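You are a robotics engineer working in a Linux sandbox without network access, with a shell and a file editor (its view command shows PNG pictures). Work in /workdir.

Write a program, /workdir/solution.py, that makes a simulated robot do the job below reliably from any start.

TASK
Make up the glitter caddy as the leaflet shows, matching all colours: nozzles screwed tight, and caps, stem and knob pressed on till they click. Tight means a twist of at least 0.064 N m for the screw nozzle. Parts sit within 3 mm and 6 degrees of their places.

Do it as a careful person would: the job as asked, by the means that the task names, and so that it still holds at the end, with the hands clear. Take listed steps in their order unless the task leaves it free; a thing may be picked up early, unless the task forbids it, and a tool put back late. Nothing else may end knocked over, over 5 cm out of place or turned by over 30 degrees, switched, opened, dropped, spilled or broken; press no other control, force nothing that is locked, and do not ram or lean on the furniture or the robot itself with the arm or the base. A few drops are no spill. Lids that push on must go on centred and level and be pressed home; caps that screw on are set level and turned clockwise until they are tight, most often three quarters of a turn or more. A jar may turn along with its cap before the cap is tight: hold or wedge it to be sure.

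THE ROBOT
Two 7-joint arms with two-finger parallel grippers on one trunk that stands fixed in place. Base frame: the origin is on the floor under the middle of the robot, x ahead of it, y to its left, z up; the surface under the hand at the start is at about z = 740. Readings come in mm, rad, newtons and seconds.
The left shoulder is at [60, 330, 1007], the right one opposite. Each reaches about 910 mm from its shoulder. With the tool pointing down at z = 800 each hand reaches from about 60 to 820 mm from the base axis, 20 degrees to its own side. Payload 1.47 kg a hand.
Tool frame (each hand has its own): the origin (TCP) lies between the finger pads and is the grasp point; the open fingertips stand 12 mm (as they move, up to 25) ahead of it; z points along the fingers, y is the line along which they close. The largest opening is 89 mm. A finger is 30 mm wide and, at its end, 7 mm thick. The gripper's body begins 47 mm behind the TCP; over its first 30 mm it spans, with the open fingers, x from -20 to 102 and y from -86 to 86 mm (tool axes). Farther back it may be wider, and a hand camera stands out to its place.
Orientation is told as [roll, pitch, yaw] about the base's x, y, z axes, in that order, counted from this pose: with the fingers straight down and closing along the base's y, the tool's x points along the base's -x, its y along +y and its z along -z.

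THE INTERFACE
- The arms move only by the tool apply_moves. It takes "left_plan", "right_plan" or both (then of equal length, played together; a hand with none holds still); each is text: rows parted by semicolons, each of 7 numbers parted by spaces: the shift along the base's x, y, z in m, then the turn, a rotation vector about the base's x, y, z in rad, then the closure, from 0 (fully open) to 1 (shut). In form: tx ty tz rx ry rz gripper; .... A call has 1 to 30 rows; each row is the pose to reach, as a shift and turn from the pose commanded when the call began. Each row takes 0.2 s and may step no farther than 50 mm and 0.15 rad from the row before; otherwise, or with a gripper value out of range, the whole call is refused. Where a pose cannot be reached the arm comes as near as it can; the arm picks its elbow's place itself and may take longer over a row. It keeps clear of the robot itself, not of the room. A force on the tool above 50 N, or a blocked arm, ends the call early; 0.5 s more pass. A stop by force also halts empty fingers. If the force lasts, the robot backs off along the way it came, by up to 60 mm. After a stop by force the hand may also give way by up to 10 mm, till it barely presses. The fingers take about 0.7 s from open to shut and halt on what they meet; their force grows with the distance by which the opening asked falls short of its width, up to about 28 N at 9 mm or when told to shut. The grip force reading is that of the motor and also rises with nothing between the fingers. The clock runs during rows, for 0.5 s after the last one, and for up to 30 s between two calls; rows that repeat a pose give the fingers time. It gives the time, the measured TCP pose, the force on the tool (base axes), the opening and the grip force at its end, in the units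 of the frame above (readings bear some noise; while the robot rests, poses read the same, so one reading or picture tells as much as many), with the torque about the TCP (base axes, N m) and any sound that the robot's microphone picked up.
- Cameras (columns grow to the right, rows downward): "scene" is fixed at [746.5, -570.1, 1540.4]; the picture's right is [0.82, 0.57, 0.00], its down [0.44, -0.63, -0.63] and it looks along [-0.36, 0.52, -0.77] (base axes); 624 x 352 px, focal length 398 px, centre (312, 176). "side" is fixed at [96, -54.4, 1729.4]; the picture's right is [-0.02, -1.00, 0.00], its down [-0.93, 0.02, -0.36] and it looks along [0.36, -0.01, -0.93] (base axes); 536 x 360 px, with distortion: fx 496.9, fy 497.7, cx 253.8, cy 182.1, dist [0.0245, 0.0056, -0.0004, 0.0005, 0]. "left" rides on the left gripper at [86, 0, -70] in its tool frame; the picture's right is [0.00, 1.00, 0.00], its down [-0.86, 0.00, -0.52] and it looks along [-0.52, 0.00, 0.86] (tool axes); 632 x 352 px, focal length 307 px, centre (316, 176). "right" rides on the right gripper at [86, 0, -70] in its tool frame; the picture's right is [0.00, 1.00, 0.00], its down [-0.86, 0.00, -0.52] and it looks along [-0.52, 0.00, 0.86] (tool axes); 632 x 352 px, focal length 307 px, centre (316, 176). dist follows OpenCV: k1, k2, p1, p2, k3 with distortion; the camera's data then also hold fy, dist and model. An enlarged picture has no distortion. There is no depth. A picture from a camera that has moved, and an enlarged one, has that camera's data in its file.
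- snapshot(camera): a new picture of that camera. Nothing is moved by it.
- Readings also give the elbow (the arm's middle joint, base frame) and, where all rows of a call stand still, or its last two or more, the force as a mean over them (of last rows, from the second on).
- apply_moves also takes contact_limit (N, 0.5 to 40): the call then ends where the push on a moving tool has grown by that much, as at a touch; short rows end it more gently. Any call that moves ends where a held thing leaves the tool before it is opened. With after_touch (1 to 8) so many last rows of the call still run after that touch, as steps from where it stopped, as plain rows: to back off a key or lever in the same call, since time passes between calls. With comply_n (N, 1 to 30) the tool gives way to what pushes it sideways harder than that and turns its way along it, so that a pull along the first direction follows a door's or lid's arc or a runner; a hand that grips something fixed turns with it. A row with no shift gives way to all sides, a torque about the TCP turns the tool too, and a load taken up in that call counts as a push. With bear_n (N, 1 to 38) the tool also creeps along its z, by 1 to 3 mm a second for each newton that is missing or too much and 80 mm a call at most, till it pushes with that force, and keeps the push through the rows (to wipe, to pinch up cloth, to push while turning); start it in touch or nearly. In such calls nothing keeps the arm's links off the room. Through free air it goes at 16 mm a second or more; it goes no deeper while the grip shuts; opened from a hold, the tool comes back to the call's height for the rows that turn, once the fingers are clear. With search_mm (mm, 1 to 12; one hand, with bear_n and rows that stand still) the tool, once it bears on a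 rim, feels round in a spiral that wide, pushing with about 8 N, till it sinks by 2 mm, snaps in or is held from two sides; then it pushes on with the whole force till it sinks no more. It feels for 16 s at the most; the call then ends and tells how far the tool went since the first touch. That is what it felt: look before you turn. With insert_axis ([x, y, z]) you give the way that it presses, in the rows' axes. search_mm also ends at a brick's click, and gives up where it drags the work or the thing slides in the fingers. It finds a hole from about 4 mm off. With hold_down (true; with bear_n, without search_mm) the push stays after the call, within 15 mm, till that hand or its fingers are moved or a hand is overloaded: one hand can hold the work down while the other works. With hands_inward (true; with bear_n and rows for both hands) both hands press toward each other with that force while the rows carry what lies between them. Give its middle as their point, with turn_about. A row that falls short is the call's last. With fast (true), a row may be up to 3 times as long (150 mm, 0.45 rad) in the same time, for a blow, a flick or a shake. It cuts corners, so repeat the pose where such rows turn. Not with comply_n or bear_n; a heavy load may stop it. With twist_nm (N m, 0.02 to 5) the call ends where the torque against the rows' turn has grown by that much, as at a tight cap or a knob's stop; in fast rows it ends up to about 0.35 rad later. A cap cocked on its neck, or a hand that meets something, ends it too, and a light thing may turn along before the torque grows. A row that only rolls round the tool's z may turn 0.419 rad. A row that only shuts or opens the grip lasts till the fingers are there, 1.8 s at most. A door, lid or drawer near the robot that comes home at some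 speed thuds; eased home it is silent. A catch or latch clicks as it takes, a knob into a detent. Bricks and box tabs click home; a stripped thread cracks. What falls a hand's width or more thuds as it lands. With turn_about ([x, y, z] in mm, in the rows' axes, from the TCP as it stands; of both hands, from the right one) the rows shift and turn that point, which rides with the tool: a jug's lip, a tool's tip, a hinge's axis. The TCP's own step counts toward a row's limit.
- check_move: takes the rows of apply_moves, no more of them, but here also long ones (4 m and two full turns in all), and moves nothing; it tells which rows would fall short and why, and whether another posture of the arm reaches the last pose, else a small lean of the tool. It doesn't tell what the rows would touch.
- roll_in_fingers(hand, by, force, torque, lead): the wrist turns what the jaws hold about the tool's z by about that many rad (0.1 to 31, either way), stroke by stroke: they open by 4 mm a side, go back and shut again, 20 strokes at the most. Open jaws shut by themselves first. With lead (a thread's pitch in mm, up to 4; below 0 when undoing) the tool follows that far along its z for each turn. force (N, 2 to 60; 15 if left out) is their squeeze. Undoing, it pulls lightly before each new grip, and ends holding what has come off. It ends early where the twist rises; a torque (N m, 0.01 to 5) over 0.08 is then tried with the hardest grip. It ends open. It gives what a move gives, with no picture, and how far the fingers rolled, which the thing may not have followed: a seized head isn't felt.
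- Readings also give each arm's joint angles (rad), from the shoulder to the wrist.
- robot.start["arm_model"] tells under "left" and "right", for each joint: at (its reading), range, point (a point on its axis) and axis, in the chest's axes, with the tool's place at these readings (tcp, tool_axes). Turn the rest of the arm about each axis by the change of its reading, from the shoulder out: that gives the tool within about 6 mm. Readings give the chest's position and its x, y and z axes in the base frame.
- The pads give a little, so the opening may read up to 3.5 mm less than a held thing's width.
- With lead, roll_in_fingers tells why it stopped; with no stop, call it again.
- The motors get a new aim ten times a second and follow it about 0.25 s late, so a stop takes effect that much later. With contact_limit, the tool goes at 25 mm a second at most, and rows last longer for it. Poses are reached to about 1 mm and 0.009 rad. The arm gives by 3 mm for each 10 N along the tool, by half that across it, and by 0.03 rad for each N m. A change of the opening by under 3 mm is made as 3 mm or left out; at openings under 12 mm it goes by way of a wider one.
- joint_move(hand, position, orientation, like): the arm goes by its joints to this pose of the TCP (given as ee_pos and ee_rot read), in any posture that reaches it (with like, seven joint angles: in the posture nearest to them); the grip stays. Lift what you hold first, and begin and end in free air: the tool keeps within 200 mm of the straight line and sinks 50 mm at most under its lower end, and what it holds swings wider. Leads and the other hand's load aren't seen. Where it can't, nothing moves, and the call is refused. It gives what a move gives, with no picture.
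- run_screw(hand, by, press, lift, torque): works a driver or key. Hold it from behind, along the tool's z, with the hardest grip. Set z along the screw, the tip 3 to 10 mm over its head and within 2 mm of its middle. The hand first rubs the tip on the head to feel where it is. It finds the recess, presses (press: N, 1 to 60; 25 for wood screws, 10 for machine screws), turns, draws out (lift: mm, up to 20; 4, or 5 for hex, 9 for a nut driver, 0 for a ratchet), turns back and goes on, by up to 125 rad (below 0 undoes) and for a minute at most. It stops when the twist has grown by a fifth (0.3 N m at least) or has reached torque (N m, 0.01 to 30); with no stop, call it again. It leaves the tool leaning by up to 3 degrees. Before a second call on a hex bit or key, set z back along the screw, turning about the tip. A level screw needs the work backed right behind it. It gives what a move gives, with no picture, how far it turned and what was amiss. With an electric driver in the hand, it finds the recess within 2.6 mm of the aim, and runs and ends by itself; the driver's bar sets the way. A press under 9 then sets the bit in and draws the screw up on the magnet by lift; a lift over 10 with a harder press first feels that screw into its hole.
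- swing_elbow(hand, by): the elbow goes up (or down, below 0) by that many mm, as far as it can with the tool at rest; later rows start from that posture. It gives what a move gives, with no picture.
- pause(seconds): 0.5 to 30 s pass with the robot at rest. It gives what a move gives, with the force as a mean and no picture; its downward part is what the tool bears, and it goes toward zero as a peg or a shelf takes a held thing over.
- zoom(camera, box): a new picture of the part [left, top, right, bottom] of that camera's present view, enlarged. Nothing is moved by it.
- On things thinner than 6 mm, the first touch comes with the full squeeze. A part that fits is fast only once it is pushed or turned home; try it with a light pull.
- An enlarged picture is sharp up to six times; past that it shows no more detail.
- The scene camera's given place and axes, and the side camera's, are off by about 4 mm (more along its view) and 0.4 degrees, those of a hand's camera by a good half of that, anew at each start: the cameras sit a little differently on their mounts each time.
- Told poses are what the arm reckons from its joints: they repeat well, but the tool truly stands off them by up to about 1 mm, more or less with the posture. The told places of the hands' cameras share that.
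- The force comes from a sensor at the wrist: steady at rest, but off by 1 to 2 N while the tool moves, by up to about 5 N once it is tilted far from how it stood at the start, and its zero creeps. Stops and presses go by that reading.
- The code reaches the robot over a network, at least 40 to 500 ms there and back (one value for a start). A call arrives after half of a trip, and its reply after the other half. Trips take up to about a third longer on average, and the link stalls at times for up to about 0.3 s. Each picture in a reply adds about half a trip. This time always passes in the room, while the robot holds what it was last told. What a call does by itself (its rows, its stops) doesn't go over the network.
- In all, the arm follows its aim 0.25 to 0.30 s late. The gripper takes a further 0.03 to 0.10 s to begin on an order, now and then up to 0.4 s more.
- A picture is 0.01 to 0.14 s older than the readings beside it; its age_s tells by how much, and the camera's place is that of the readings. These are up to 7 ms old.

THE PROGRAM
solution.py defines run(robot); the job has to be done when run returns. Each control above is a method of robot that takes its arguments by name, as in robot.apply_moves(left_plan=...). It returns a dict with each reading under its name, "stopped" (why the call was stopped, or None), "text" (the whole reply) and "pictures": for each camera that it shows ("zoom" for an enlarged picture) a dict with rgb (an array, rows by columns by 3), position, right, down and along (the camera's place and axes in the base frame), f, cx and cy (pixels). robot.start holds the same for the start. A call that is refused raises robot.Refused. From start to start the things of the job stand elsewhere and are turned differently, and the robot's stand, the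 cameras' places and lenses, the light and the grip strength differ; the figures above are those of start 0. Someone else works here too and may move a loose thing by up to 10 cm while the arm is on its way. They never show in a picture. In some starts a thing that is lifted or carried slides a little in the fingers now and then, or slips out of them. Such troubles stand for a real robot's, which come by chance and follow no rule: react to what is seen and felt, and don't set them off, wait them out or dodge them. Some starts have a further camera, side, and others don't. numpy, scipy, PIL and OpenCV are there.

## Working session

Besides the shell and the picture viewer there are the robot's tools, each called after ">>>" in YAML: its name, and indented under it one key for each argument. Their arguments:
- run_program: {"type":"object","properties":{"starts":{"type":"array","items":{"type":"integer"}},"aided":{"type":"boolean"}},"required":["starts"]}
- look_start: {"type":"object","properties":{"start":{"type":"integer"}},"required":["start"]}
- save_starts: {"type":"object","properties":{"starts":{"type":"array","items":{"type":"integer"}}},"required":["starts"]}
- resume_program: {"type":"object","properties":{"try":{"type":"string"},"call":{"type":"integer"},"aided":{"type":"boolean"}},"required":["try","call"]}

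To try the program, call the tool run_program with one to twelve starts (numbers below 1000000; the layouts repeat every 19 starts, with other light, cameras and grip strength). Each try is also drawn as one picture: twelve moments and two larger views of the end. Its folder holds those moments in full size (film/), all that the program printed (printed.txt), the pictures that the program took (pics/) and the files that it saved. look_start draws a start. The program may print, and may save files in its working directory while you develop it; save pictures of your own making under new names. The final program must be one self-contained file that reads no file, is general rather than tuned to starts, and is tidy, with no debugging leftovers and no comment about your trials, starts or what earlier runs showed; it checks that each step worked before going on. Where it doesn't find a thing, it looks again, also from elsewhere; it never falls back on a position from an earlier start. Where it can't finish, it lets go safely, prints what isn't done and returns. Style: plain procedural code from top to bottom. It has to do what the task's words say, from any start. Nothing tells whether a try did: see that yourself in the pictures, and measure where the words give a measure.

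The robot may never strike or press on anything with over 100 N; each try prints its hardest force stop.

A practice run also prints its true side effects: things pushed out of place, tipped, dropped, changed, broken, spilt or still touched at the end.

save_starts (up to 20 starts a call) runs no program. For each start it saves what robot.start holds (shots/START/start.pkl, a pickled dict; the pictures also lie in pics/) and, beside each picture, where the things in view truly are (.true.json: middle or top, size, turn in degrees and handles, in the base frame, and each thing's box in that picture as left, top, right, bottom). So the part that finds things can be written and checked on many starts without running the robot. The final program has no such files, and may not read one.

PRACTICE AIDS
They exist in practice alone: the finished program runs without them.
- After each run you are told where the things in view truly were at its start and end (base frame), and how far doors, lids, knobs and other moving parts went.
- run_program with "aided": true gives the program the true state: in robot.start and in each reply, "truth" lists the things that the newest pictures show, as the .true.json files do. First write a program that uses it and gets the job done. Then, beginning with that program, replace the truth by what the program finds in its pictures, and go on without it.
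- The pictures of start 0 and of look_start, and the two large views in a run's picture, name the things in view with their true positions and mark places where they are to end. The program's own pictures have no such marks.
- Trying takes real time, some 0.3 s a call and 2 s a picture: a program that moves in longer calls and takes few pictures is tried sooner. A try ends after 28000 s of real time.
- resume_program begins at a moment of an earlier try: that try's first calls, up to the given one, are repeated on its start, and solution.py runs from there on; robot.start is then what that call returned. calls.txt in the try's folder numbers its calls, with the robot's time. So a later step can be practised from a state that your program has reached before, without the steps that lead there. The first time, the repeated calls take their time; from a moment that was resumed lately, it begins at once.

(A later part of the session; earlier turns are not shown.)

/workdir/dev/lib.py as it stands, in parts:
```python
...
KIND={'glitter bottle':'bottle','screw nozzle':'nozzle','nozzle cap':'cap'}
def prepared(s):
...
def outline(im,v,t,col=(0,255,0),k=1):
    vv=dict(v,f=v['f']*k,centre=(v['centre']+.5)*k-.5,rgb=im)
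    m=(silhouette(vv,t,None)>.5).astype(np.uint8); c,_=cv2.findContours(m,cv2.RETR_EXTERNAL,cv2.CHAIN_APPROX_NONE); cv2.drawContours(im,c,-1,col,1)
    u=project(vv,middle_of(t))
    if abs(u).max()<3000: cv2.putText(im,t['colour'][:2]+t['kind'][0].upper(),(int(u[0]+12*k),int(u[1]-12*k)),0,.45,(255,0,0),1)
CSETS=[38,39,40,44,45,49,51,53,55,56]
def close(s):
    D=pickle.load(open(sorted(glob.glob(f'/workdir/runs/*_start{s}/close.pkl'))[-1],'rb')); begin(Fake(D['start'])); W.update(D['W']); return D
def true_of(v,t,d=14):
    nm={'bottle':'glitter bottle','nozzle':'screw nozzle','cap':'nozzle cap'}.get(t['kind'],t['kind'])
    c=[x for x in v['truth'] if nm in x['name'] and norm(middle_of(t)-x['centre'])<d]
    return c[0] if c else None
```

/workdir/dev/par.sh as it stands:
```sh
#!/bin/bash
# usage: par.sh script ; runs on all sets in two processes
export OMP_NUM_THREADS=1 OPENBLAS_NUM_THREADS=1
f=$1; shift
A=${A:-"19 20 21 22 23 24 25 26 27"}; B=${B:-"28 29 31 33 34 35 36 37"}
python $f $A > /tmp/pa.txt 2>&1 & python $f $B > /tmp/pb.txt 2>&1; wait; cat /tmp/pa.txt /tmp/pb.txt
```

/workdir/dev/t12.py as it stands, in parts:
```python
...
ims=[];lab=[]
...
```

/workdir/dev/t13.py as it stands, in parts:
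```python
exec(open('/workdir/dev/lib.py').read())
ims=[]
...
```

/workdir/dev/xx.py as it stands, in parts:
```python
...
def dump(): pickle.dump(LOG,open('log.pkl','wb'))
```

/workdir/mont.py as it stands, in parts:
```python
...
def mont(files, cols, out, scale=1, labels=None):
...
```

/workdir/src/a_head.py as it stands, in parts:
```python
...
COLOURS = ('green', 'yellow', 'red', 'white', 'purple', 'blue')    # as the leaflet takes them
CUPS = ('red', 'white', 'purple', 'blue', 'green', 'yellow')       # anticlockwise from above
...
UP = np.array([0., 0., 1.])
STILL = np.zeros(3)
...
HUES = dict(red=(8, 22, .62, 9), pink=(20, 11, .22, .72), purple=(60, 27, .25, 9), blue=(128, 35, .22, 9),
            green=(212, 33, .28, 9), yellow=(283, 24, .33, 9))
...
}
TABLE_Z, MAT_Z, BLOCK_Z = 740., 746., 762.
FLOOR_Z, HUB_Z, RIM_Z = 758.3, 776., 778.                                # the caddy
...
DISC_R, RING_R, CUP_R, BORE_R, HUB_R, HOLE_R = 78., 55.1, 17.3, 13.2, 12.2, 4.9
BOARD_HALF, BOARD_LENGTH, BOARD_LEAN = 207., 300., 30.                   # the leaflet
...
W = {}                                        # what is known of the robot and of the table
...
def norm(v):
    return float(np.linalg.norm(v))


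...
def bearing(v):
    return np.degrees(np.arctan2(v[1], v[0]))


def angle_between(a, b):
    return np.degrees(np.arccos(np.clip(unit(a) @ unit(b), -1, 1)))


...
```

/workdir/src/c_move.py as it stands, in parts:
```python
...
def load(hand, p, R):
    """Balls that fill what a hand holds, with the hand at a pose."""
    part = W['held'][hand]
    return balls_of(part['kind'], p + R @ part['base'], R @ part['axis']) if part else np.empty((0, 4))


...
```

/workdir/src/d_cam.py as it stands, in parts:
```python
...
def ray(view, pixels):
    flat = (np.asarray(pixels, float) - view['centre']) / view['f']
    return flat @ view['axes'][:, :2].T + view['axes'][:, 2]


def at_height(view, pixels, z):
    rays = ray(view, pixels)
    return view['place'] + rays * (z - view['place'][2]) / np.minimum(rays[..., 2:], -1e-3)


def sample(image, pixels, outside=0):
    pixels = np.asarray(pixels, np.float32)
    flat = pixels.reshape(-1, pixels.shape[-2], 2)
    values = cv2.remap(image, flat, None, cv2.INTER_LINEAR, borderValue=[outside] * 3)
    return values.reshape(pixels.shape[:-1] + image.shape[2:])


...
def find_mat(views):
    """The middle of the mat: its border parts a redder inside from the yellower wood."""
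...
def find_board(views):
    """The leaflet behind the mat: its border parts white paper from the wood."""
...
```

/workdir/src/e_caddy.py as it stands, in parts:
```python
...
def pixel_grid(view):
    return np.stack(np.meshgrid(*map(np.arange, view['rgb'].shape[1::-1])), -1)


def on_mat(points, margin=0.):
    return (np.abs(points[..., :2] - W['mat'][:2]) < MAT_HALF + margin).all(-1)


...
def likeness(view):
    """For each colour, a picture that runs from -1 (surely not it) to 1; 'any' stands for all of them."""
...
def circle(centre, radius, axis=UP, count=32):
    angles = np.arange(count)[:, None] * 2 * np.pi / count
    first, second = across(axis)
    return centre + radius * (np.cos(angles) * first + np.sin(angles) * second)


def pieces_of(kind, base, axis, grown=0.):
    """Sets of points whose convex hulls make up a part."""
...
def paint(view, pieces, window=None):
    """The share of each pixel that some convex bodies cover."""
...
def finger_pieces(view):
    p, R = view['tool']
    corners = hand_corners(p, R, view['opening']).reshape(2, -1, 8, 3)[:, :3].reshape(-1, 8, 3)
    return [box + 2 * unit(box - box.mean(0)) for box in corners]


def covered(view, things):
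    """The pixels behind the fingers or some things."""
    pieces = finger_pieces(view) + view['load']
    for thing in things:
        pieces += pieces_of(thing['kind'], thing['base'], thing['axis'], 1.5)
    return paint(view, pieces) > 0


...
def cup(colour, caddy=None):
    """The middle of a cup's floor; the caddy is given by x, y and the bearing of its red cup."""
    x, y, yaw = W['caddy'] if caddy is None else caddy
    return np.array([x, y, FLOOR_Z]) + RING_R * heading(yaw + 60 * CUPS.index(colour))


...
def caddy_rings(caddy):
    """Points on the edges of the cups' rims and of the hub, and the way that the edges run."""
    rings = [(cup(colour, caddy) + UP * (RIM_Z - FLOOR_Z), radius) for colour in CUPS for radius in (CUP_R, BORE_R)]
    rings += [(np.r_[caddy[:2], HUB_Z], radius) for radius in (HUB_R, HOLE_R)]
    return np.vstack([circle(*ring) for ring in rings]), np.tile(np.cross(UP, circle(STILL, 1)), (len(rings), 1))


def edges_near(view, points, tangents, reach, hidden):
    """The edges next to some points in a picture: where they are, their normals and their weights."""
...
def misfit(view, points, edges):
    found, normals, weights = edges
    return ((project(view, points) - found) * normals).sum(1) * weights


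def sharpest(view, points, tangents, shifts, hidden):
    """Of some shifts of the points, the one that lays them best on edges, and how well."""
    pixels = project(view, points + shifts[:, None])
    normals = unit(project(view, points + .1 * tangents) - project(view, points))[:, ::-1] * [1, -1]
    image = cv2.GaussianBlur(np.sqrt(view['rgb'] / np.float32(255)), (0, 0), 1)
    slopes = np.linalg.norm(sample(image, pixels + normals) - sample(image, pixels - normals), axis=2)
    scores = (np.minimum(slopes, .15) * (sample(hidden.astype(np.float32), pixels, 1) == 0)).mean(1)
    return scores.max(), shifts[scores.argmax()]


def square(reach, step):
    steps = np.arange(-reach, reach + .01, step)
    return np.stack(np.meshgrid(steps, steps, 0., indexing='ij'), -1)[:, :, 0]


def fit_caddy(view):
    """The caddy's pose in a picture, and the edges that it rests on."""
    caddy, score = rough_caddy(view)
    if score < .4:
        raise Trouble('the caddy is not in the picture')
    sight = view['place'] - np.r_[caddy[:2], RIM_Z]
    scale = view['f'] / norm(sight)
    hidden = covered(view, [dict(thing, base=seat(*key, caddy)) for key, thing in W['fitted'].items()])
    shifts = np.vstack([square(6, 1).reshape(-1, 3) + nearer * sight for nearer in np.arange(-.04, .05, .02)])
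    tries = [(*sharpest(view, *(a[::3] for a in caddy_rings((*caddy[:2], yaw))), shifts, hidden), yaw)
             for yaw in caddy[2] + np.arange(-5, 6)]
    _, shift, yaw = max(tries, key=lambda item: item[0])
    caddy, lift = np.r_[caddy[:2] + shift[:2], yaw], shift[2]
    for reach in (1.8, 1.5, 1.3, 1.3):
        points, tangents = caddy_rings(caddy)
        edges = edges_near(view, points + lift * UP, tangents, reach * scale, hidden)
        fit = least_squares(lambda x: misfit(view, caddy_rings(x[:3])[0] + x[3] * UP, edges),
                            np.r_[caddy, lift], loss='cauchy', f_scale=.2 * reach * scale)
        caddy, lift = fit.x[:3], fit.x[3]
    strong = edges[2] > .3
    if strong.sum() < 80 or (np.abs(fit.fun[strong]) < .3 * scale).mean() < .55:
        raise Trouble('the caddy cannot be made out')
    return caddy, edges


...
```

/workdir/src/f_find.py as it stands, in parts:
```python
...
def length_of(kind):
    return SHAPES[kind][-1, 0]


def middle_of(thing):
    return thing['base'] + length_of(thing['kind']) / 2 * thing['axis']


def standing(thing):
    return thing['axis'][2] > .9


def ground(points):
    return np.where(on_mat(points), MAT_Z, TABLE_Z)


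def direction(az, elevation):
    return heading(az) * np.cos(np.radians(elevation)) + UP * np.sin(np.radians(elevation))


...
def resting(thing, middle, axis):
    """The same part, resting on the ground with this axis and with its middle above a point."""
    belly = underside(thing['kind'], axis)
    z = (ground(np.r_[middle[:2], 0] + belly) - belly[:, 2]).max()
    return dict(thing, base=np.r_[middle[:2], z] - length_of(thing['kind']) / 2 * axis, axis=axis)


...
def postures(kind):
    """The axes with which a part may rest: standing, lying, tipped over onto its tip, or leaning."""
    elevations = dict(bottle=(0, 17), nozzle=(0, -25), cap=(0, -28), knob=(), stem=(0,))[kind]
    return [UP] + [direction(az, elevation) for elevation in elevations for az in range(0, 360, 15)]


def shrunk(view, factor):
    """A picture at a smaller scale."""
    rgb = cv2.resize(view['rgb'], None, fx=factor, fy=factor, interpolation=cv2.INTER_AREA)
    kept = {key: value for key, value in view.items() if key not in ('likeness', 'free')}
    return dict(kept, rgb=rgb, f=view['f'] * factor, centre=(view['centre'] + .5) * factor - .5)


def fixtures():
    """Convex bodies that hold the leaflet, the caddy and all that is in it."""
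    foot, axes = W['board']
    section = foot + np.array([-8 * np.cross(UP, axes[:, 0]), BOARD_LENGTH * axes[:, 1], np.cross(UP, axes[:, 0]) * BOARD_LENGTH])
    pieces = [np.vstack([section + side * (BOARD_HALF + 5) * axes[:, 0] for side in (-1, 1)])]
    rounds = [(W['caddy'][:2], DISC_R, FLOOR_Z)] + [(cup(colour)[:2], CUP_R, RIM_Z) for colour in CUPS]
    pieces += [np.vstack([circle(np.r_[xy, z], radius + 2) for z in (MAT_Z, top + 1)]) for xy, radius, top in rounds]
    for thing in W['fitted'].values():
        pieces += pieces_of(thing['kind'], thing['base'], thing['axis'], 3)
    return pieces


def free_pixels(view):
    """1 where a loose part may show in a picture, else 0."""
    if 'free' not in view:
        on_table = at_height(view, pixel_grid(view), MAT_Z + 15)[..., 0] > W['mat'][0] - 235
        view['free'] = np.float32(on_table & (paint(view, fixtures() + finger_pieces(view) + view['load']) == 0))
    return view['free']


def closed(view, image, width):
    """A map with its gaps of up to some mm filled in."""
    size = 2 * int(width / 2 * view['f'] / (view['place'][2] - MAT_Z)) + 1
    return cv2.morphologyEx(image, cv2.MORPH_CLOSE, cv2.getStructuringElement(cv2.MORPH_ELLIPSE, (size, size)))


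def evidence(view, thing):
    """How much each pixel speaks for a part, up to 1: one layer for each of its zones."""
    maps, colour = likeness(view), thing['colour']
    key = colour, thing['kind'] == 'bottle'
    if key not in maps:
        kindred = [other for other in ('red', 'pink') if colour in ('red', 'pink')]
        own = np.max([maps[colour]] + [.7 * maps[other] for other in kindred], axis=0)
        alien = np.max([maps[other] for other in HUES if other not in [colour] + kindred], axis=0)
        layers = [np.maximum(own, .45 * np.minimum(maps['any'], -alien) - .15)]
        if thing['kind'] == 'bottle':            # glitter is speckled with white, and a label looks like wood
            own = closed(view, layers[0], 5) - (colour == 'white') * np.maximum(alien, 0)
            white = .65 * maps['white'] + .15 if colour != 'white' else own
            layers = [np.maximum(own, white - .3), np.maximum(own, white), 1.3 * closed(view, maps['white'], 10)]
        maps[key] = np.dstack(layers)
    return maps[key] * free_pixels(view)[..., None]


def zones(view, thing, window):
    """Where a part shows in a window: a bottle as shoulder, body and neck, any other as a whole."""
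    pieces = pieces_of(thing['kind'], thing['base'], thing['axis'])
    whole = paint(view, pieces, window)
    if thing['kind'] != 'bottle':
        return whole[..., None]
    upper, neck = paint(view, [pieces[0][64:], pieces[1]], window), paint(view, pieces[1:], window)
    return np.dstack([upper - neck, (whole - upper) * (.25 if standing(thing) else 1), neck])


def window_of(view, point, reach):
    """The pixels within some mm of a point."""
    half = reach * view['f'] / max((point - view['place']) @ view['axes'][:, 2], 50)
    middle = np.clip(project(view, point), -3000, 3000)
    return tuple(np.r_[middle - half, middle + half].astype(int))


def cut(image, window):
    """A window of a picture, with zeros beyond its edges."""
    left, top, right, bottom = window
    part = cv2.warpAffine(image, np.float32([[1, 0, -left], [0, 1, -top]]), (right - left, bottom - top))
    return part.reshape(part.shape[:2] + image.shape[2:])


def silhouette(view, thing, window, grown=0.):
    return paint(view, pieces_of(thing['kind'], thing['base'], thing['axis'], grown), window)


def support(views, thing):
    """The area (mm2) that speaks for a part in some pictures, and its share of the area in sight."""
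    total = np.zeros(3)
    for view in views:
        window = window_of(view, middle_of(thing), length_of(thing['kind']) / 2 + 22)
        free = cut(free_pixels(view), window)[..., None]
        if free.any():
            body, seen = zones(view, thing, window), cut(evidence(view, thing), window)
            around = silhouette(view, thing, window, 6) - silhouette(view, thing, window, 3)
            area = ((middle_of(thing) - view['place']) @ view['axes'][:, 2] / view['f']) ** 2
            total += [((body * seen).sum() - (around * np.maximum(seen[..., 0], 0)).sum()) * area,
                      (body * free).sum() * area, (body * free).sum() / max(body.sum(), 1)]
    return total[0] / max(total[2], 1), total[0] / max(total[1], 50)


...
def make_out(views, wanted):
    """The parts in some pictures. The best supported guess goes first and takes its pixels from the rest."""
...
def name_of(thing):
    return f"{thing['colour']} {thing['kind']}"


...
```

View /workdir/v/a.png

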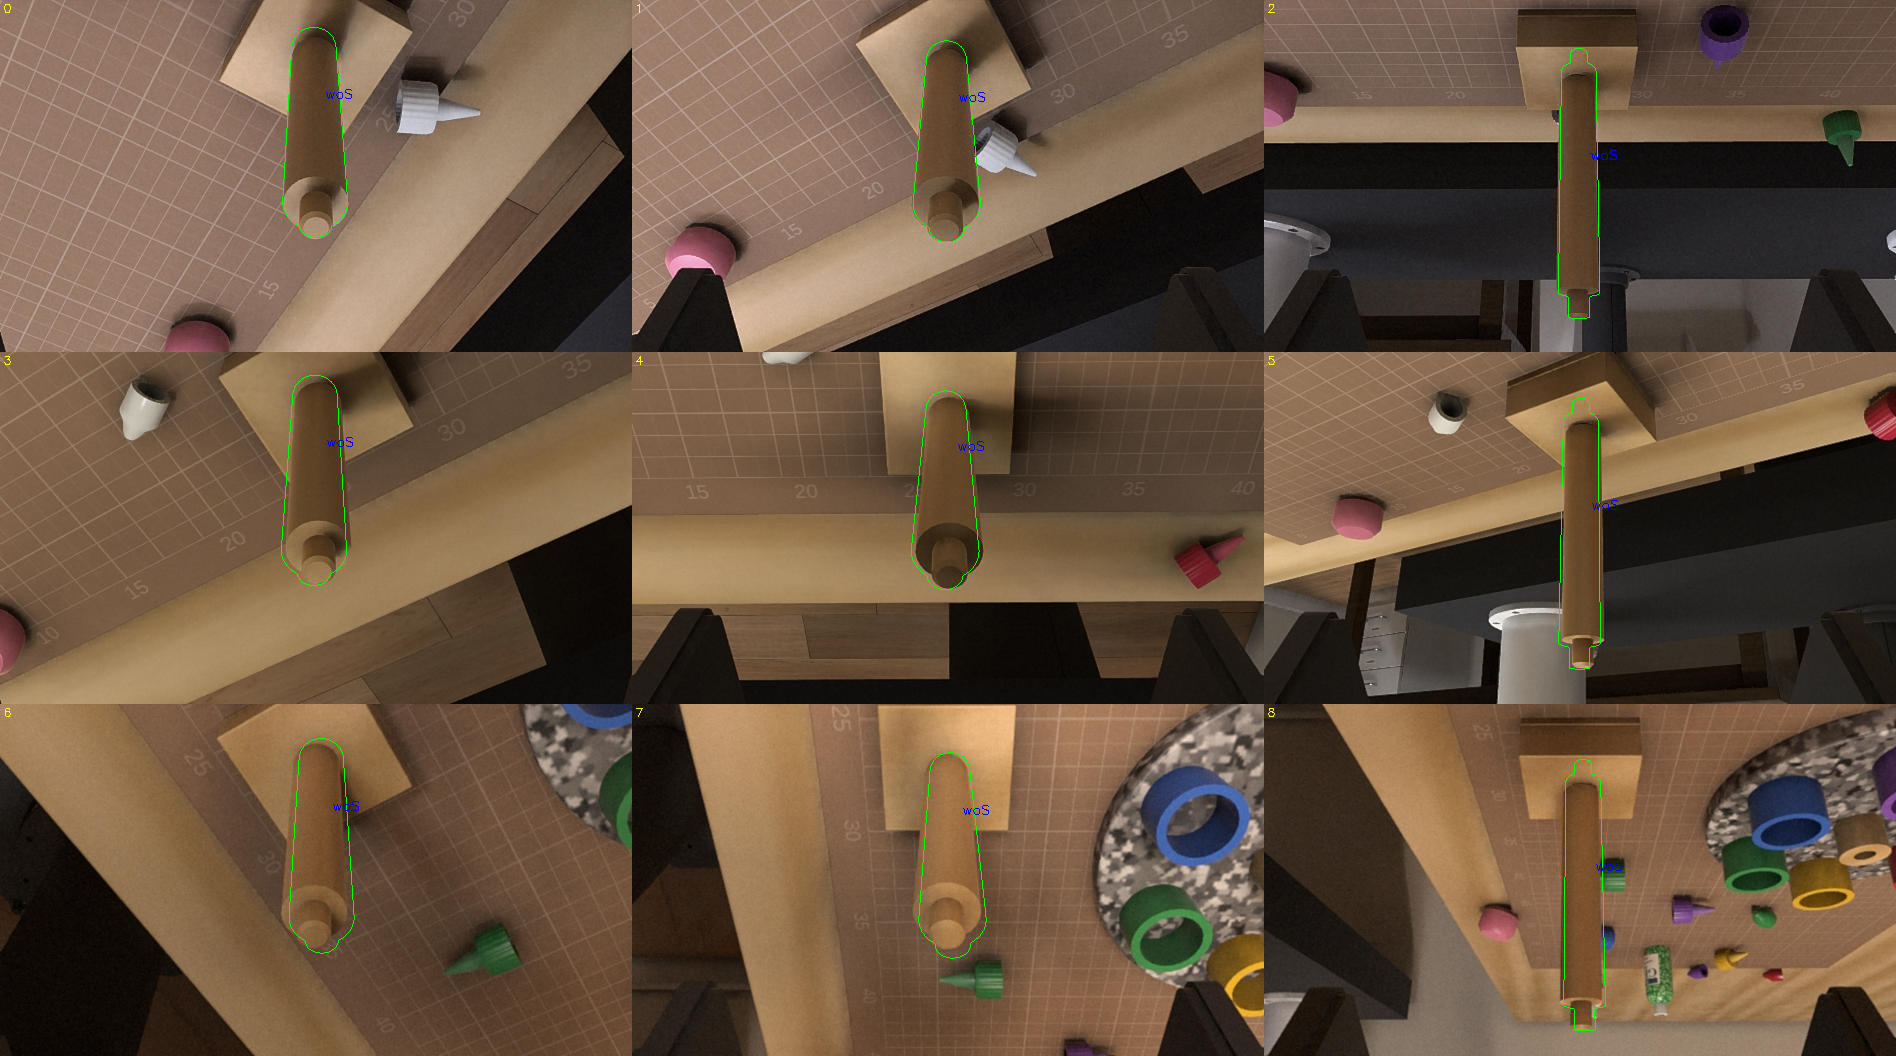

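```bash
cd /workdir && sed -i "s/'stem': np.array(.*/'stem': np.array([(0, 4), (17, 4), (17, 8), (109.5, 8), (109.5, 4), (119, 4)]),/" src/a_head.py && cat > src/g_fit.py <<'E'
# ---------------------------------------------------------------- fitting a part's pose

def at_scale(view, point, pixels_per_mm):
    return shrunk(view, min(pixels_per_mm * norm(point - view['place']) / view['f'], 1))


def agreement(views, thing):
    """The area (mm2) that speaks for a part, summed over some pictures."""
    total = 0.
    for view in views:
        window = window_of(view, middle_of(thing), length_of(thing['kind']) / 2 + 12)
        area = (norm(middle_of(thing) - view['place']) / view['f']) ** 2
        total += (zones(view, thing, window) * cut(evidence(view, thing), window)).sum() * area
    return total


def climb(score, start, steps, halvings=3):
    """The best values near a start, found one at a time in ever smaller steps, and their score."""
    best, top = np.array(start, float), score(start)
    for scale in .5 ** np.arange(halvings + 1):
        for _ in range(12):
            tried = [(score(best + step), best + step) for step in scale * np.vstack([steps, -steps])]
            value, values = max(tried, key=lambda item: item[0])
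            if value <= top:
                break
            top, best = value, values
    return best, top


def by_colour(views, thing):
    """The resting pose near a guess that best covers the part's colour."""
    def posed(x):
        return resting(thing, x, UP if standing(thing) else direction(x[2], x[3]))

    def score(x):
        return agreement(views, posed(x))

    swivel = 170 / length_of(thing['kind'])
    steps = np.diag([1.6, 1.6, swivel, swivel])[:2 if standing(thing) else 4]
    fits = [climb(score, [*middle_of(thing)[:2], bearing(thing['axis']), elevation], steps)
            for elevation in ELEVATIONS[thing['kind']][:1 if standing(thing) else 2]]
    return posed(max(fits, key=lambda fit: fit[1])[0])


def by_rings(views, thing):
    """A standing part, shifted so that the rings round its top lie on edges in some pictures."""
    rings = [circle(thing['base'] + height * UP, radius) for height, radius in TOP_RINGS[thing['kind']]]
    points, tangents = np.vstack(rings), np.tile(np.cross(UP, circle(STILL, 1)), (len(rings), 1))
    hidden = [covered(view, []) for view in views]
    shifts = square(4, .4).reshape(-1, 3)
    shift = shifts[np.argmax(sum(sharpness(view, points, tangents, shifts, mask) for view, mask in zip(views, hidden)))]
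    for _ in range(2):
        edges = [edges_near(view, points + shift, tangents, .9 * view['f'] / norm(points[0] - view['place']), mask)
                 for view, mask in zip(views, hidden)]
        shift[:2] = least_squares(lambda x: np.concatenate([misfit(view, points + [*x, 0], found) for view, found in zip(views, edges)]),
                                  shift[:2], loss='cauchy').x
    return dict(thing, base=thing['base'] + shift)
E
python - <<'E'
s=open('/workdir/src/e_caddy.py').read()
s=s.replace('''def sharpest(view, points, tangents, shifts, hidden):
    """Of some shifts of the points, the one that lays them best on edges, and how well."""''','''def sharpness(view, points, tangents, shifts, hidden):
    """For some shifts of the points, how well they lie on edges."""''')
s=s.replace('''    scores = (np.minimum(slopes, .15) * (sample(hidden.astype(np.float32), pixels, 1) == 0)).mean(1)
    return scores.max(), shifts[scores.argmax()]''','''    return (np.minimum(slopes, .15) * (sample(hidden.astype(np.float32), pixels, 1) == 0)).mean(1)''')
old=s[s.index("    tries = [(*sharpest"):s.index("    for reach in (1.8")]
new='''    yaws = caddy[2] + np.arange(-5, 6)
    scores = np.array([sharpness(view, *(a[::3] for a in caddy_rings((*caddy[:2], yaw))), shifts, hidden) for yaw in yaws])
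    turned, shifted = np.unravel_index(scores.argmax(), scores.shape)
    caddy, lift = np.r_[caddy[:2] + shifts[shifted, :2], yaws[turned]], shifts[shifted, 2]
'''
s=s.replace(old,new)
open('/workdir/src/e_caddy.py','w').write(s)
s=open('/workdir/src/a_head.py').read()
s=s.replace("TABLE_Z, MAT_Z, BLOCK_Z","""TOP_RINGS = dict(bottle=((63, 6.1), (63, 4.1)), stem=((119, 4), (109.5, 8)))
ELEVATIONS = dict(bottle=(0, 17), nozzle=(0, -25), cap=(0, -28), knob=(0,), stem=(0,))    # lying, and leaning or tipped
TABLE_Z, MAT_Z, BLOCK_Z""")
open('/workdir/src/a_head.py','w').write(s)
s=open('/workdir/src/f_find.py').read()
s=s.replace("""    elevations = dict(bottle=(0, 17), nozzle=(0, -25), cap=(0, -28), knob=(), stem=(0,))[kind]
    return [UP] + [direction(az, elevation) for elevation in elevations for az in range(0, 360, 15)]""","""    return [UP] + [direction(az, elevation) for elevation in ELEVATIONS[kind] for az in range(0, 360, 15) if kind != 'knob']""")
open('/workdir/src/f_find.py','w').write(s)
E
cat > dev/t14.py <<'E'
exec(open('/workdir/dev/lib.py').read())
import time
for s in [int(a) for a in sys.argv[1:]]:
    D=close(s); R=[]; ims=[]; lab=[]; t0=time.time()
    for t in W['things']:
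        V=[v for v in D['log'] if 'thing' in v and name_of(v['thing'])==name_of(t)]
        if not V or t['kind']=='stem': continue
        P=middle_of(t); wanted=[dict(kind=k,colour=t['colour']) for k in (('nozzle','cap') if t['kind'] in ('nozzle','cap') else (t['kind'],))]
        seen=[[f for f in make_out([at_scale(v,P,1.5)],wanted) if norm(middle_of(f)-P)<15] for v in V]
        if not all(len(x)==1 and x[0]['kind']==t['kind'] for x in seen): print(s,name_of(t),'seen',[[(name_of(f),round(f['share'],2)) for f in x] for x in seen])
        V=[v for v,x in zip(V,seen) if x]
        if not V: continue
        g=[x for x in seen if x][0][0]; S=[at_scale(v,P,3) for v in V]
        f1=by_colour(S[:1],g); f=by_colour(S,f1); fc=f
        if standing(f) and f['kind']=='bottle': f=by_rings(V,f)
        x=true_of(V[-1],f)
        if x:
            e=middle_of(f)-x['centre']; dt=angle_between(f['axis'],UP)-x['tilt']; d1=angle_between(f1['axis'],UP)-x['tilt']
            R.append((s,name_of(t),standing(f),e,dt,middle_of(f1)-x['centre'],d1,middle_of(fc)-x['centre'],x['tilt']))
            if norm(e[:2])>1.6 or abs(dt)>7: print(s,name_of(t),'true',x['centre'],x['tilt'],'err',e,round(dt),'single',round(d1))
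        for v in V:
            im=v['rgb'][...,::-1].copy(); outline(im,v,dict(f,colour='  ')); ims.append(cv2.resize(cut(im,window_of(v,middle_of(f),length_of(f['kind'])/2+8)),(190,190),interpolation=cv2.INTER_AREA)); lab.append(name_of(t))
    mont(ims,10,f'v/fit{s}.png',1,lab); pickle.dump(R,open(f'/tmp/fit{s}.pkl','wb')); print(s,'%.0fs'%(time.time()-t0))
E
cat > dev/t15.py <<'E'
exec(open('/workdir/dev/lib.py').read())
R=sum((pickle.load(open(f'/tmp/fit{s}.pkl','rb')) for s in CSETS),[])
for k in ('bottle','nozzle','cap'):
  for st in (True,False):
    r=[x for x in R if k in x[1] and x[2]==st]
    if r: print(k,st,len(r),'rms',np.sqrt(np.mean([x[3]**2 for x in r],0)),'tilt mean/sd %.1f %.1f'%(np.mean([x[4] for x in r]),np.std([x[4] for x in r])),'| single',np.sqrt(np.mean([x[5]**2 for x in r],0)),'%.1f'%np.std([x[6] for x in r]),'| colour',np.sqrt(np.mean([x[7]**2 for x in r],0)))
E
A="38 39 40 44 45" B="49 51 53 55 56" dev/par.sh dev/t14.py | sed 's/np.float64//g'; python dev/t15.py
```

```text
38 yellow bottle seen [[], [('yellow bottle', (0.48))]]
38 yellow bottle true [639.0, -142.0, 761.0] 72 err [-0.32  0.48 -6.42] 26 single 26
38 white bottle seen [[('white bottle', (0.76))], []]
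38 white bottle true [391.0, -214.0, 777.0] 0 err [-0.99 -8.4  -9.47] 71 single 72
38 white nozzle seen [[], [('white nozzle', (0.83))]]
38 green nozzle seen [[('green cap', (0.93))], [('green cap', (0.91))]]
38 10s
39 yellow bottle true [588.0, 296.0, 761.0] 73 err [ 2.5   1.8  -6.62] 13 single 17
39 blue bottle seen [[('blue bottle', (0.68))], []]
39 blue bottle true [589.0, 234.0, 761.0] 72 err [-2.87 -3.92 -6.42] 26 single 26
39 white bottle seen [[('white bottle', (0.61))], []]
39 green nozzle seen [[], [('green nozzle', (0.84))]]
39 green nozzle true [257.0, 257.0, 756.0] 90 err [ 0.17  0.51 -1.01] 11 single 11
39 white nozzle seen [[('white cap', (0.76))], [('white nozzle', (0.76))]]
39 14s
40 yellow bottle seen [[('yellow bottle', (0.63))], []]
40 blue nozzle seen [[('blue nozzle', (0.92))], []]
40 10s
44 white bottle seen [[('white bottle', (0.52))], []]
44 red bottle seen [[('red bottle', (0.59))], []]
44 white nozzle seen [[('white nozzle', (0.91))], [('white cap', (0.83))]]
44 yellow cap true [563.0, 365.0, 753.0] 90 err [0.21 1.63 0.65] -2 single -2
44 green cap seen [[('green cap', (0.84))], []]
44 green cap true [361.0, -210.0, 753.0] 90 err [1.11 1.18 0.55] 0 single 0
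44 11s
45 red bottle seen [[('red bottle', (0.86))], []]
45 red bottle true [588.0, 130.0, 762.0] 69 err [-1.95  4.21 -7.42] 29 single 29
45 yellow bottle seen [[], []]
45 white nozzle seen [[('white nozzle', (0.67))], [('white cap', (0.59))]]
45 red cap seen [[], []]
45 green cap true [267.0, 101.0, 753.0] 90 err [-4.79  2.49  3.35] -90 single -90
45 10s
49 blue bottle seen [[], [('blue bottle', (0.92))]]
49 white bottle seen [[], []]
49 yellow bottle seen [[('yellow bottle', (0.8))], []]
49 green cap true [584.0, 42.0, 753.0] 90 err [ 0.05 -0.43  0.61] 12 single 17
49 9s
51 blue bottle seen [[], []]
51 red bottle seen [[('red bottle', (0.59))], []]
51 red bottle true [689.0, 222.0, 760.0] 74 err [-1.72 -3.56 -5.32] 23 single 23
51 white bottle seen [[('white bottle', (0.46))], []]
51 green bottle seen [[('green bottle', (0.58))], []]
51 blue cap seen [[('blue cap', (0.8))], []]
51 green cap true [322.0, -9.0, 747.0] 90 err [-3.55  2.58  3.35] -90 single -90
51 10s
53 purple bottle seen [[('purple bottle', (0.96))], []]
53 yellow bottle seen [[('yellow bottle', (0.55))], []]
53 white nozzle seen [[('white cap', (0.82))], [('white cap', (0.73))]]
53 green nozzle seen [[('green nozzle', (0.76))], [('green cap', (0.9))]]
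53 white cap seen [[('white cap', (0.59))], []]
53 9s
55 purple bottle true [755.0, 362.0, 753.0] 90 err [-1.6   0.11 -0.35] 0 single 0
55 white bottle seen [[('white bottle', (0.82))], []]
55 blue bottle seen [[('blue bottle', (0.85))], []]
55 white nozzle seen [[('white cap', (0.76))], [('white cap', (0.78))]]
55 10s
56 10s
bottle True 44 rms [0.4  0.65 0.5 ] tilt mean/sd 0.0 0.0 | single [0.47 0.77 0.5 ] 0.0 | colour [0.49 0.7  0.5 ]
bottle False 11 rms [1.56 3.3  5.23] tilt mean/sd 17.2 20.6 | single [1.56 3.72 5.88] 20.3 | colour [1.56 3.3  5.23]
nozzle False 49 rms [0.44 0.57 0.36] tilt mean/sd 1.6 2.1 | single [0.53 0.68 0.74] 6.2 | colour [0.44 0.57 0.36]
cap True 2 rms [4.22 2.54 3.35] tilt mean/sd -90.0 0.0 | single [4.53 2.74 3.35] 0.0 | colour [4.22 2.54 3.35]
cap False 37 rms [0.54 0.69 0.58] tilt mean/sd 1.3 2.5 | single [0.58 0.67 0.57] 6.6 | colour [0.54 0.69 0.58]
```

```bash
cd /workdir && cat > dev/t16.py <<'E'
exec(open('/workdir/dev/lib.py').read())
COL=dict(red=(0,0,255),pink=(200,150,255),purple=(255,0,160),blue=(255,90,0),green=(0,200,0),yellow=(0,230,255),white=(255,255,255))
def classes(v):
    m=likeness(v); im=np.zeros_like(v['rgb']); im[m['any']>0]=(110,110,110)
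    for k,c in COL.items(): im[m[k]>0]=c
    im[free_pixels(v)==0]//=2
    return im
ims=[];lab=[]
for a in sys.argv[1:]:
    s,c,k=a.split(','); D=close(int(s))
    for v in D['log']:
        if 'thing' in v and name_of(v['thing'])==c+' '+k:
            t=v['thing']; w=window_of(v,middle_of(t),length_of(k)/2+14); im=v['rgb'][...,::-1].copy(); outline(im,v,dict(t,colour='  '))
            ims.append(np.vstack([cv2.resize(cut(x,w),(160,160),interpolation=cv2.INTER_AREA) for x in (im,classes(v))])); lab.append(a)
mont(ims,12,'v/a.png',1,lab)
E
python dev/t16.py 38,yellow,bottle 38,white,bottle 38,white,nozzle 38,green,nozzle 39,blue,bottle 39,white,bottle 40,yellow,bottle 44,red,bottle 45,green,cap 49,white,bottle 51,blue,bottle 51,green,bottle 53,purple,bottle 53,white,nozzle 53,green,nozzle 53,white,cap 55,blue,bottle 55,white,nozzle
```

```text
(no output)
```

View /workdir/v/a.png

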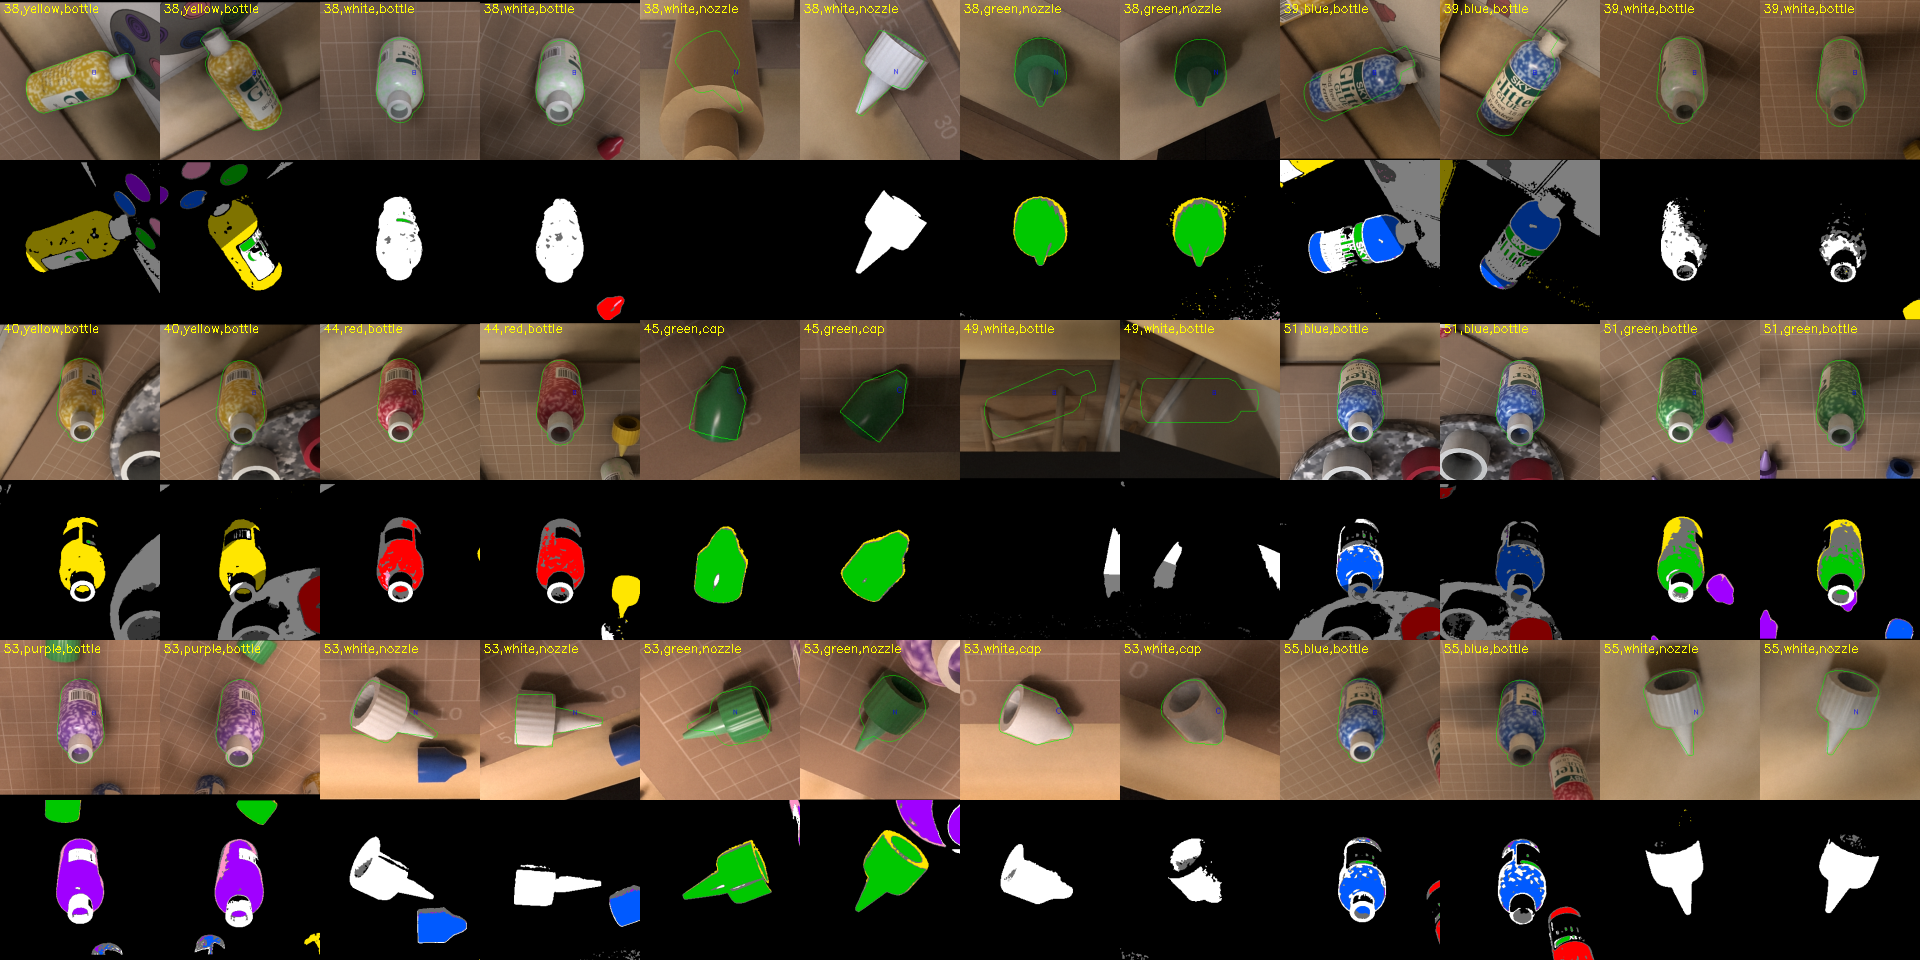

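```bash
cd /workdir && python - <<'E'
s=open('src/f_find.py').read()
old=s[s.index("def fixtures"):s.index("def closed")]
new='''def on_leaflet(view):
    """The pixels that show the leaflet's face or its stand."""
    foot, axes = W['board']
    rays, eye = ray(view, pixel_grid(view)) @ axes, (view['place'] - foot) @ axes
    face = eye + rays * eye[2] / np.maximum(-rays[..., 2:], 1e-3)
    below = (at_height(view, pixel_grid(view), TABLE_Z) - foot) @ axes
    return np.any([(np.abs(at[..., 0]) < BOARD_HALF + 6) & (at[..., 1] > -3) & (at[..., 1] < BOARD_LENGTH)
                   for at in (face, below)], axis=0)


def caddy_pieces():
    """Convex bodies that hold the caddy and all that is in it."""
    rounds = [(W['caddy'][:2], DISC_R, FLOOR_Z)] + [(cup(colour)[:2], CUP_R, RIM_Z) for colour in CUPS]
    pieces = [np.vstack([circle(np.r_[xy, z], radius + 2) for z in (MAT_Z, top + 1)]) for xy, radius, top in rounds]
    for thing in W['fitted'].values():
        pieces += pieces_of(thing['kind'], thing['base'], thing['axis'], 3)
    return pieces


def free_pixels(view):
    """1 where a loose part may show in a picture, else 0."""
    if 'free' not in view:
        on_table = at_height(view, pixel_grid(view), MAT_Z + 15)[..., 0] > W['mat'][0] - 235
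        hidden = paint(view, caddy_pieces() + finger_pieces(view) + view['load']) > 0
        view['free'] = np.float32(on_table & ~hidden & ~on_leaflet(view))
    return view['free']


'''
s=s.replace(old,new)
old=s[s.index("        kindred = [other"):s.index("        maps[key] = np.dstack")]
new='''        own = np.maximum(maps[colour], .45 * maps['any'] - .15)
        if colour in ('red', 'pink'):
            own = np.max([own, .7 * maps['red'], .7 * maps['pink']], axis=0)
        if colour == 'white':
            own = np.maximum(own, -.35) - np.max([np.maximum(maps[other], 0) for other in HUES], axis=0)
        layers = [own]
        if thing['kind'] == 'bottle':            # glitter is speckled with white, and a label looks like wood
            own = closed(view, own, 1 if colour == 'white' else 5)
            body = own if colour == 'white' else np.maximum(own, .65 * maps['white'] + .15)
            layers = [np.maximum(own, body - .3), np.maximum(body, 0), np.minimum(body, 0), 1.3 * closed(view, maps['white'], 10)]
'''
s=s.replace(old,new)
s=s.replace("np.dstack([upper - neck, (whole - upper) * (.25 if standing(thing) else 1), neck])","np.dstack([upper - neck, whole - upper, (whole - upper) * (.25 if standing(thing) else 1), neck])")
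old=s[s.index("            total += [((body * seen)"):s.index("    return total[0]")]
new='''            whole = silhouette(view, thing, window)
            total += [((body * seen).sum() - (around * np.maximum(seen[..., 0], 0)).sum()) * area,
                      (whole * free).sum() * area, (whole * free).sum() / max(whole.sum(), 1)]
'''
s=s.replace(old,new).replace("free = cut(free_pixels(view), window)[..., None]","free = cut(free_pixels(view), window)")
s=s.replace('''def ground(points):
    return np.where(on_mat(points), MAT_Z, TABLE_Z)
''','''def ground(points):
    """The height of the mat, the table or the leaflet's face under some points."""
    foot, axes = W['board']
    face = foot[2] - (points - foot)[..., :2] @ axes[:2, 2] / axes[2, 2]
    face = np.where(np.abs((points - foot) @ axes[:, 0]) < BOARD_HALF, face - 4, 0)
    return np.where(on_mat(points), MAT_Z, np.clip(face, TABLE_Z, TABLE_Z + 35))
''')
open('src/f_find.py','w').write(s)
E
cat > dev/t17.py <<'E'
exec(open('/workdir/dev/lib.py').read())
import time
for s in [int(a) for a in sys.argv[1:]]:
    D=prepared(s) if s<38 else close(s); V=[v for v in D['log'] if v['name']=='tile']
    wanted=[dict(kind=k,colour=c) for k in ('bottle','nozzle','cap') for c in COLOURS]+[dict(kind='knob',colour='pink')]
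    W['mat']=find_mat(V)[0]; W['board']=find_board(V)
    t=time.time(); F=sum((make_out(V,[w for w in wanted if w['kind'] in ks]) for ks in (('bottle','knob'),('nozzle',),('cap',))),[]); dt=time.time()-t
    T={tuple(x['centre']):x for v in V for x in v['truth'] or []}; msg=[]; errs=[]
    for x in T.values():
        k=KIND.get(x['name'])
        if not k: continue
        d,i=min([(norm(middle_of(f)-x['centre']),i) for i,f in enumerate(F) if f['kind']==k]); tilt=angle_between(F[i]['axis'],UP); errs.append(d)
        if d>6 or abs(tilt-x['tilt'])>35: msg.append(f"{k} {x['centre']} t{x['tilt']} -> {F[i]['colour']} d{d:.1f} t{tilt:.0f}")
    print(s,len(F),'%.0fs'%dt,sorted('%.2f %s'%(f['share'],name_of(f)) for f in F)[:2],'minx %.0f'%min(middle_of(f)[0]-W['mat'][0] for f in F),[name_of(w) for w in wanted if name_of(w) not in map(name_of,F)],*msg,sep=' | ',flush=True)
    ims=[]
    for v in V:
        im=v['rgb'][...,::-1].copy(); [outline(im,v,f) for f in F]; ims.append(im)
    mont(ims,3,f'v/det{s}.png')
E
A="19 20 21 22 23 24 25 26 27 38 39 40 44 45" B="28 29 31 33 34 35 36 37 49 51 53 55 56" dev/par.sh dev/t17.py
```

```text
19 | 19 | 16s | ['0.57 red bottle', '0.58 white bottle'] | minx -183 | []
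20 | 19 | 17s | ['0.44 white bottle', '0.50 purple bottle'] | minx -149 | []
21 | 19 | 20s | ['0.56 purple bottle', '0.62 green bottle'] | minx -147 | []
22 | 19 | 20s | ['0.45 yellow bottle', '0.57 green bottle'] | minx -173 | []
23 | 19 | 21s | ['0.56 green bottle', '0.56 red bottle'] | minx -154 | []
24 | 19 | 22s | ['0.43 white bottle', '0.44 yellow bottle'] | minx -185 | []
25 | 19 | 19s | ['0.52 green bottle', '0.52 red bottle'] | minx -181 | []
26 | 19 | 19s | ['0.54 yellow bottle', '0.66 white bottle'] | minx -155 | [] | bottle [323.0, -235.0, 752.0] t90 -> green d9.0 t73
27 | 19 | 21s | ['0.46 yellow bottle', '0.55 white bottle'] | minx -191 | [] | bottle [424.0, -325.0, 752.0] t90 -> green d9.1 t73
38 | 19 | 16s | ['0.55 white bottle', '0.59 red bottle'] | minx -183 | []
39 | 19 | 19s | ['0.46 white bottle', '0.53 green bottle'] | minx -147 | []
40 | 19 | 17s | ['0.59 purple bottle', '0.61 red bottle'] | minx -146 | []
44 | 19 | 18s | ['0.58 red bottle', '0.59 yellow bottle'] | minx -183 | []
45 | 19 | 18s | ['0.56 yellow bottle', '0.60 green bottle'] | minx -155 | [] | bottle [323.0, -235.0, 752.0] t90 -> green d9.1 t73 | bottle [526.0, -187.0, 777.0] t0 -> green d206.8 t73
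28 | 19 | 23s | ['0.36 yellow bottle', '0.39 white bottle'] | minx -173 | [] | bottle [463.0, -338.0, 753.0] t90 -> green d8.5 t73
29 | 19 | 19s | ['0.50 yellow bottle', '0.51 white bottle'] | minx -174 | []
31 | 19 | 18s | ['0.54 yellow bottle', '0.63 green bottle'] | minx -180 | []
33 | 19 | 18s | ['0.55 white bottle', '0.59 yellow bottle'] | minx -144 | []
34 | 19 | 15s | ['0.49 yellow bottle', '0.58 red bottle'] | minx -179 | []
35 | 19 | 16s | ['0.51 white bottle', '0.53 red bottle'] | minx -179 | []
36 | 19 | 15s | ['0.32 yellow bottle', '0.50 red bottle'] | minx -202 | []
37 | 19 | 20s | ['0.49 red bottle', '0.57 green bottle'] | minx -149 | []
49 | 19 | 19s | ['0.44 yellow bottle', '0.56 red bottle'] | minx -222 | [] | bottle [453.0, -80.0, 777.0] t0 -> green d66.0 t0
51 | 19 | 20s | ['0.56 yellow bottle', '0.59 green bottle'] | minx -187 | []
53 | 19 | 15s | ['0.45 yellow bottle', '0.54 red bottle'] | minx -178 | []
55 | 19 | 17s | ['0.38 yellow bottle', '0.48 red bottle'] | minx -184 | []
56 | 19 | 18s | ['0.50 red bottle', '0.57 green bottle'] | minx -148 | []
```

```bash
cd /workdir && python - <<'E'
import cv2,numpy as np
a=cv2.imread('v/det49.png'); b=cv2.imread('v/det36.png')
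def t(im,i): return im[i//3*352:i//3*352+352,i%3*632:i%3*632+632]
cv2.imwrite('v/a.png',np.vstack([np.hstack([t(im,i) for i in (0,5,6)]) for im in (a,b)]))
E
```

```text
(no output)
```

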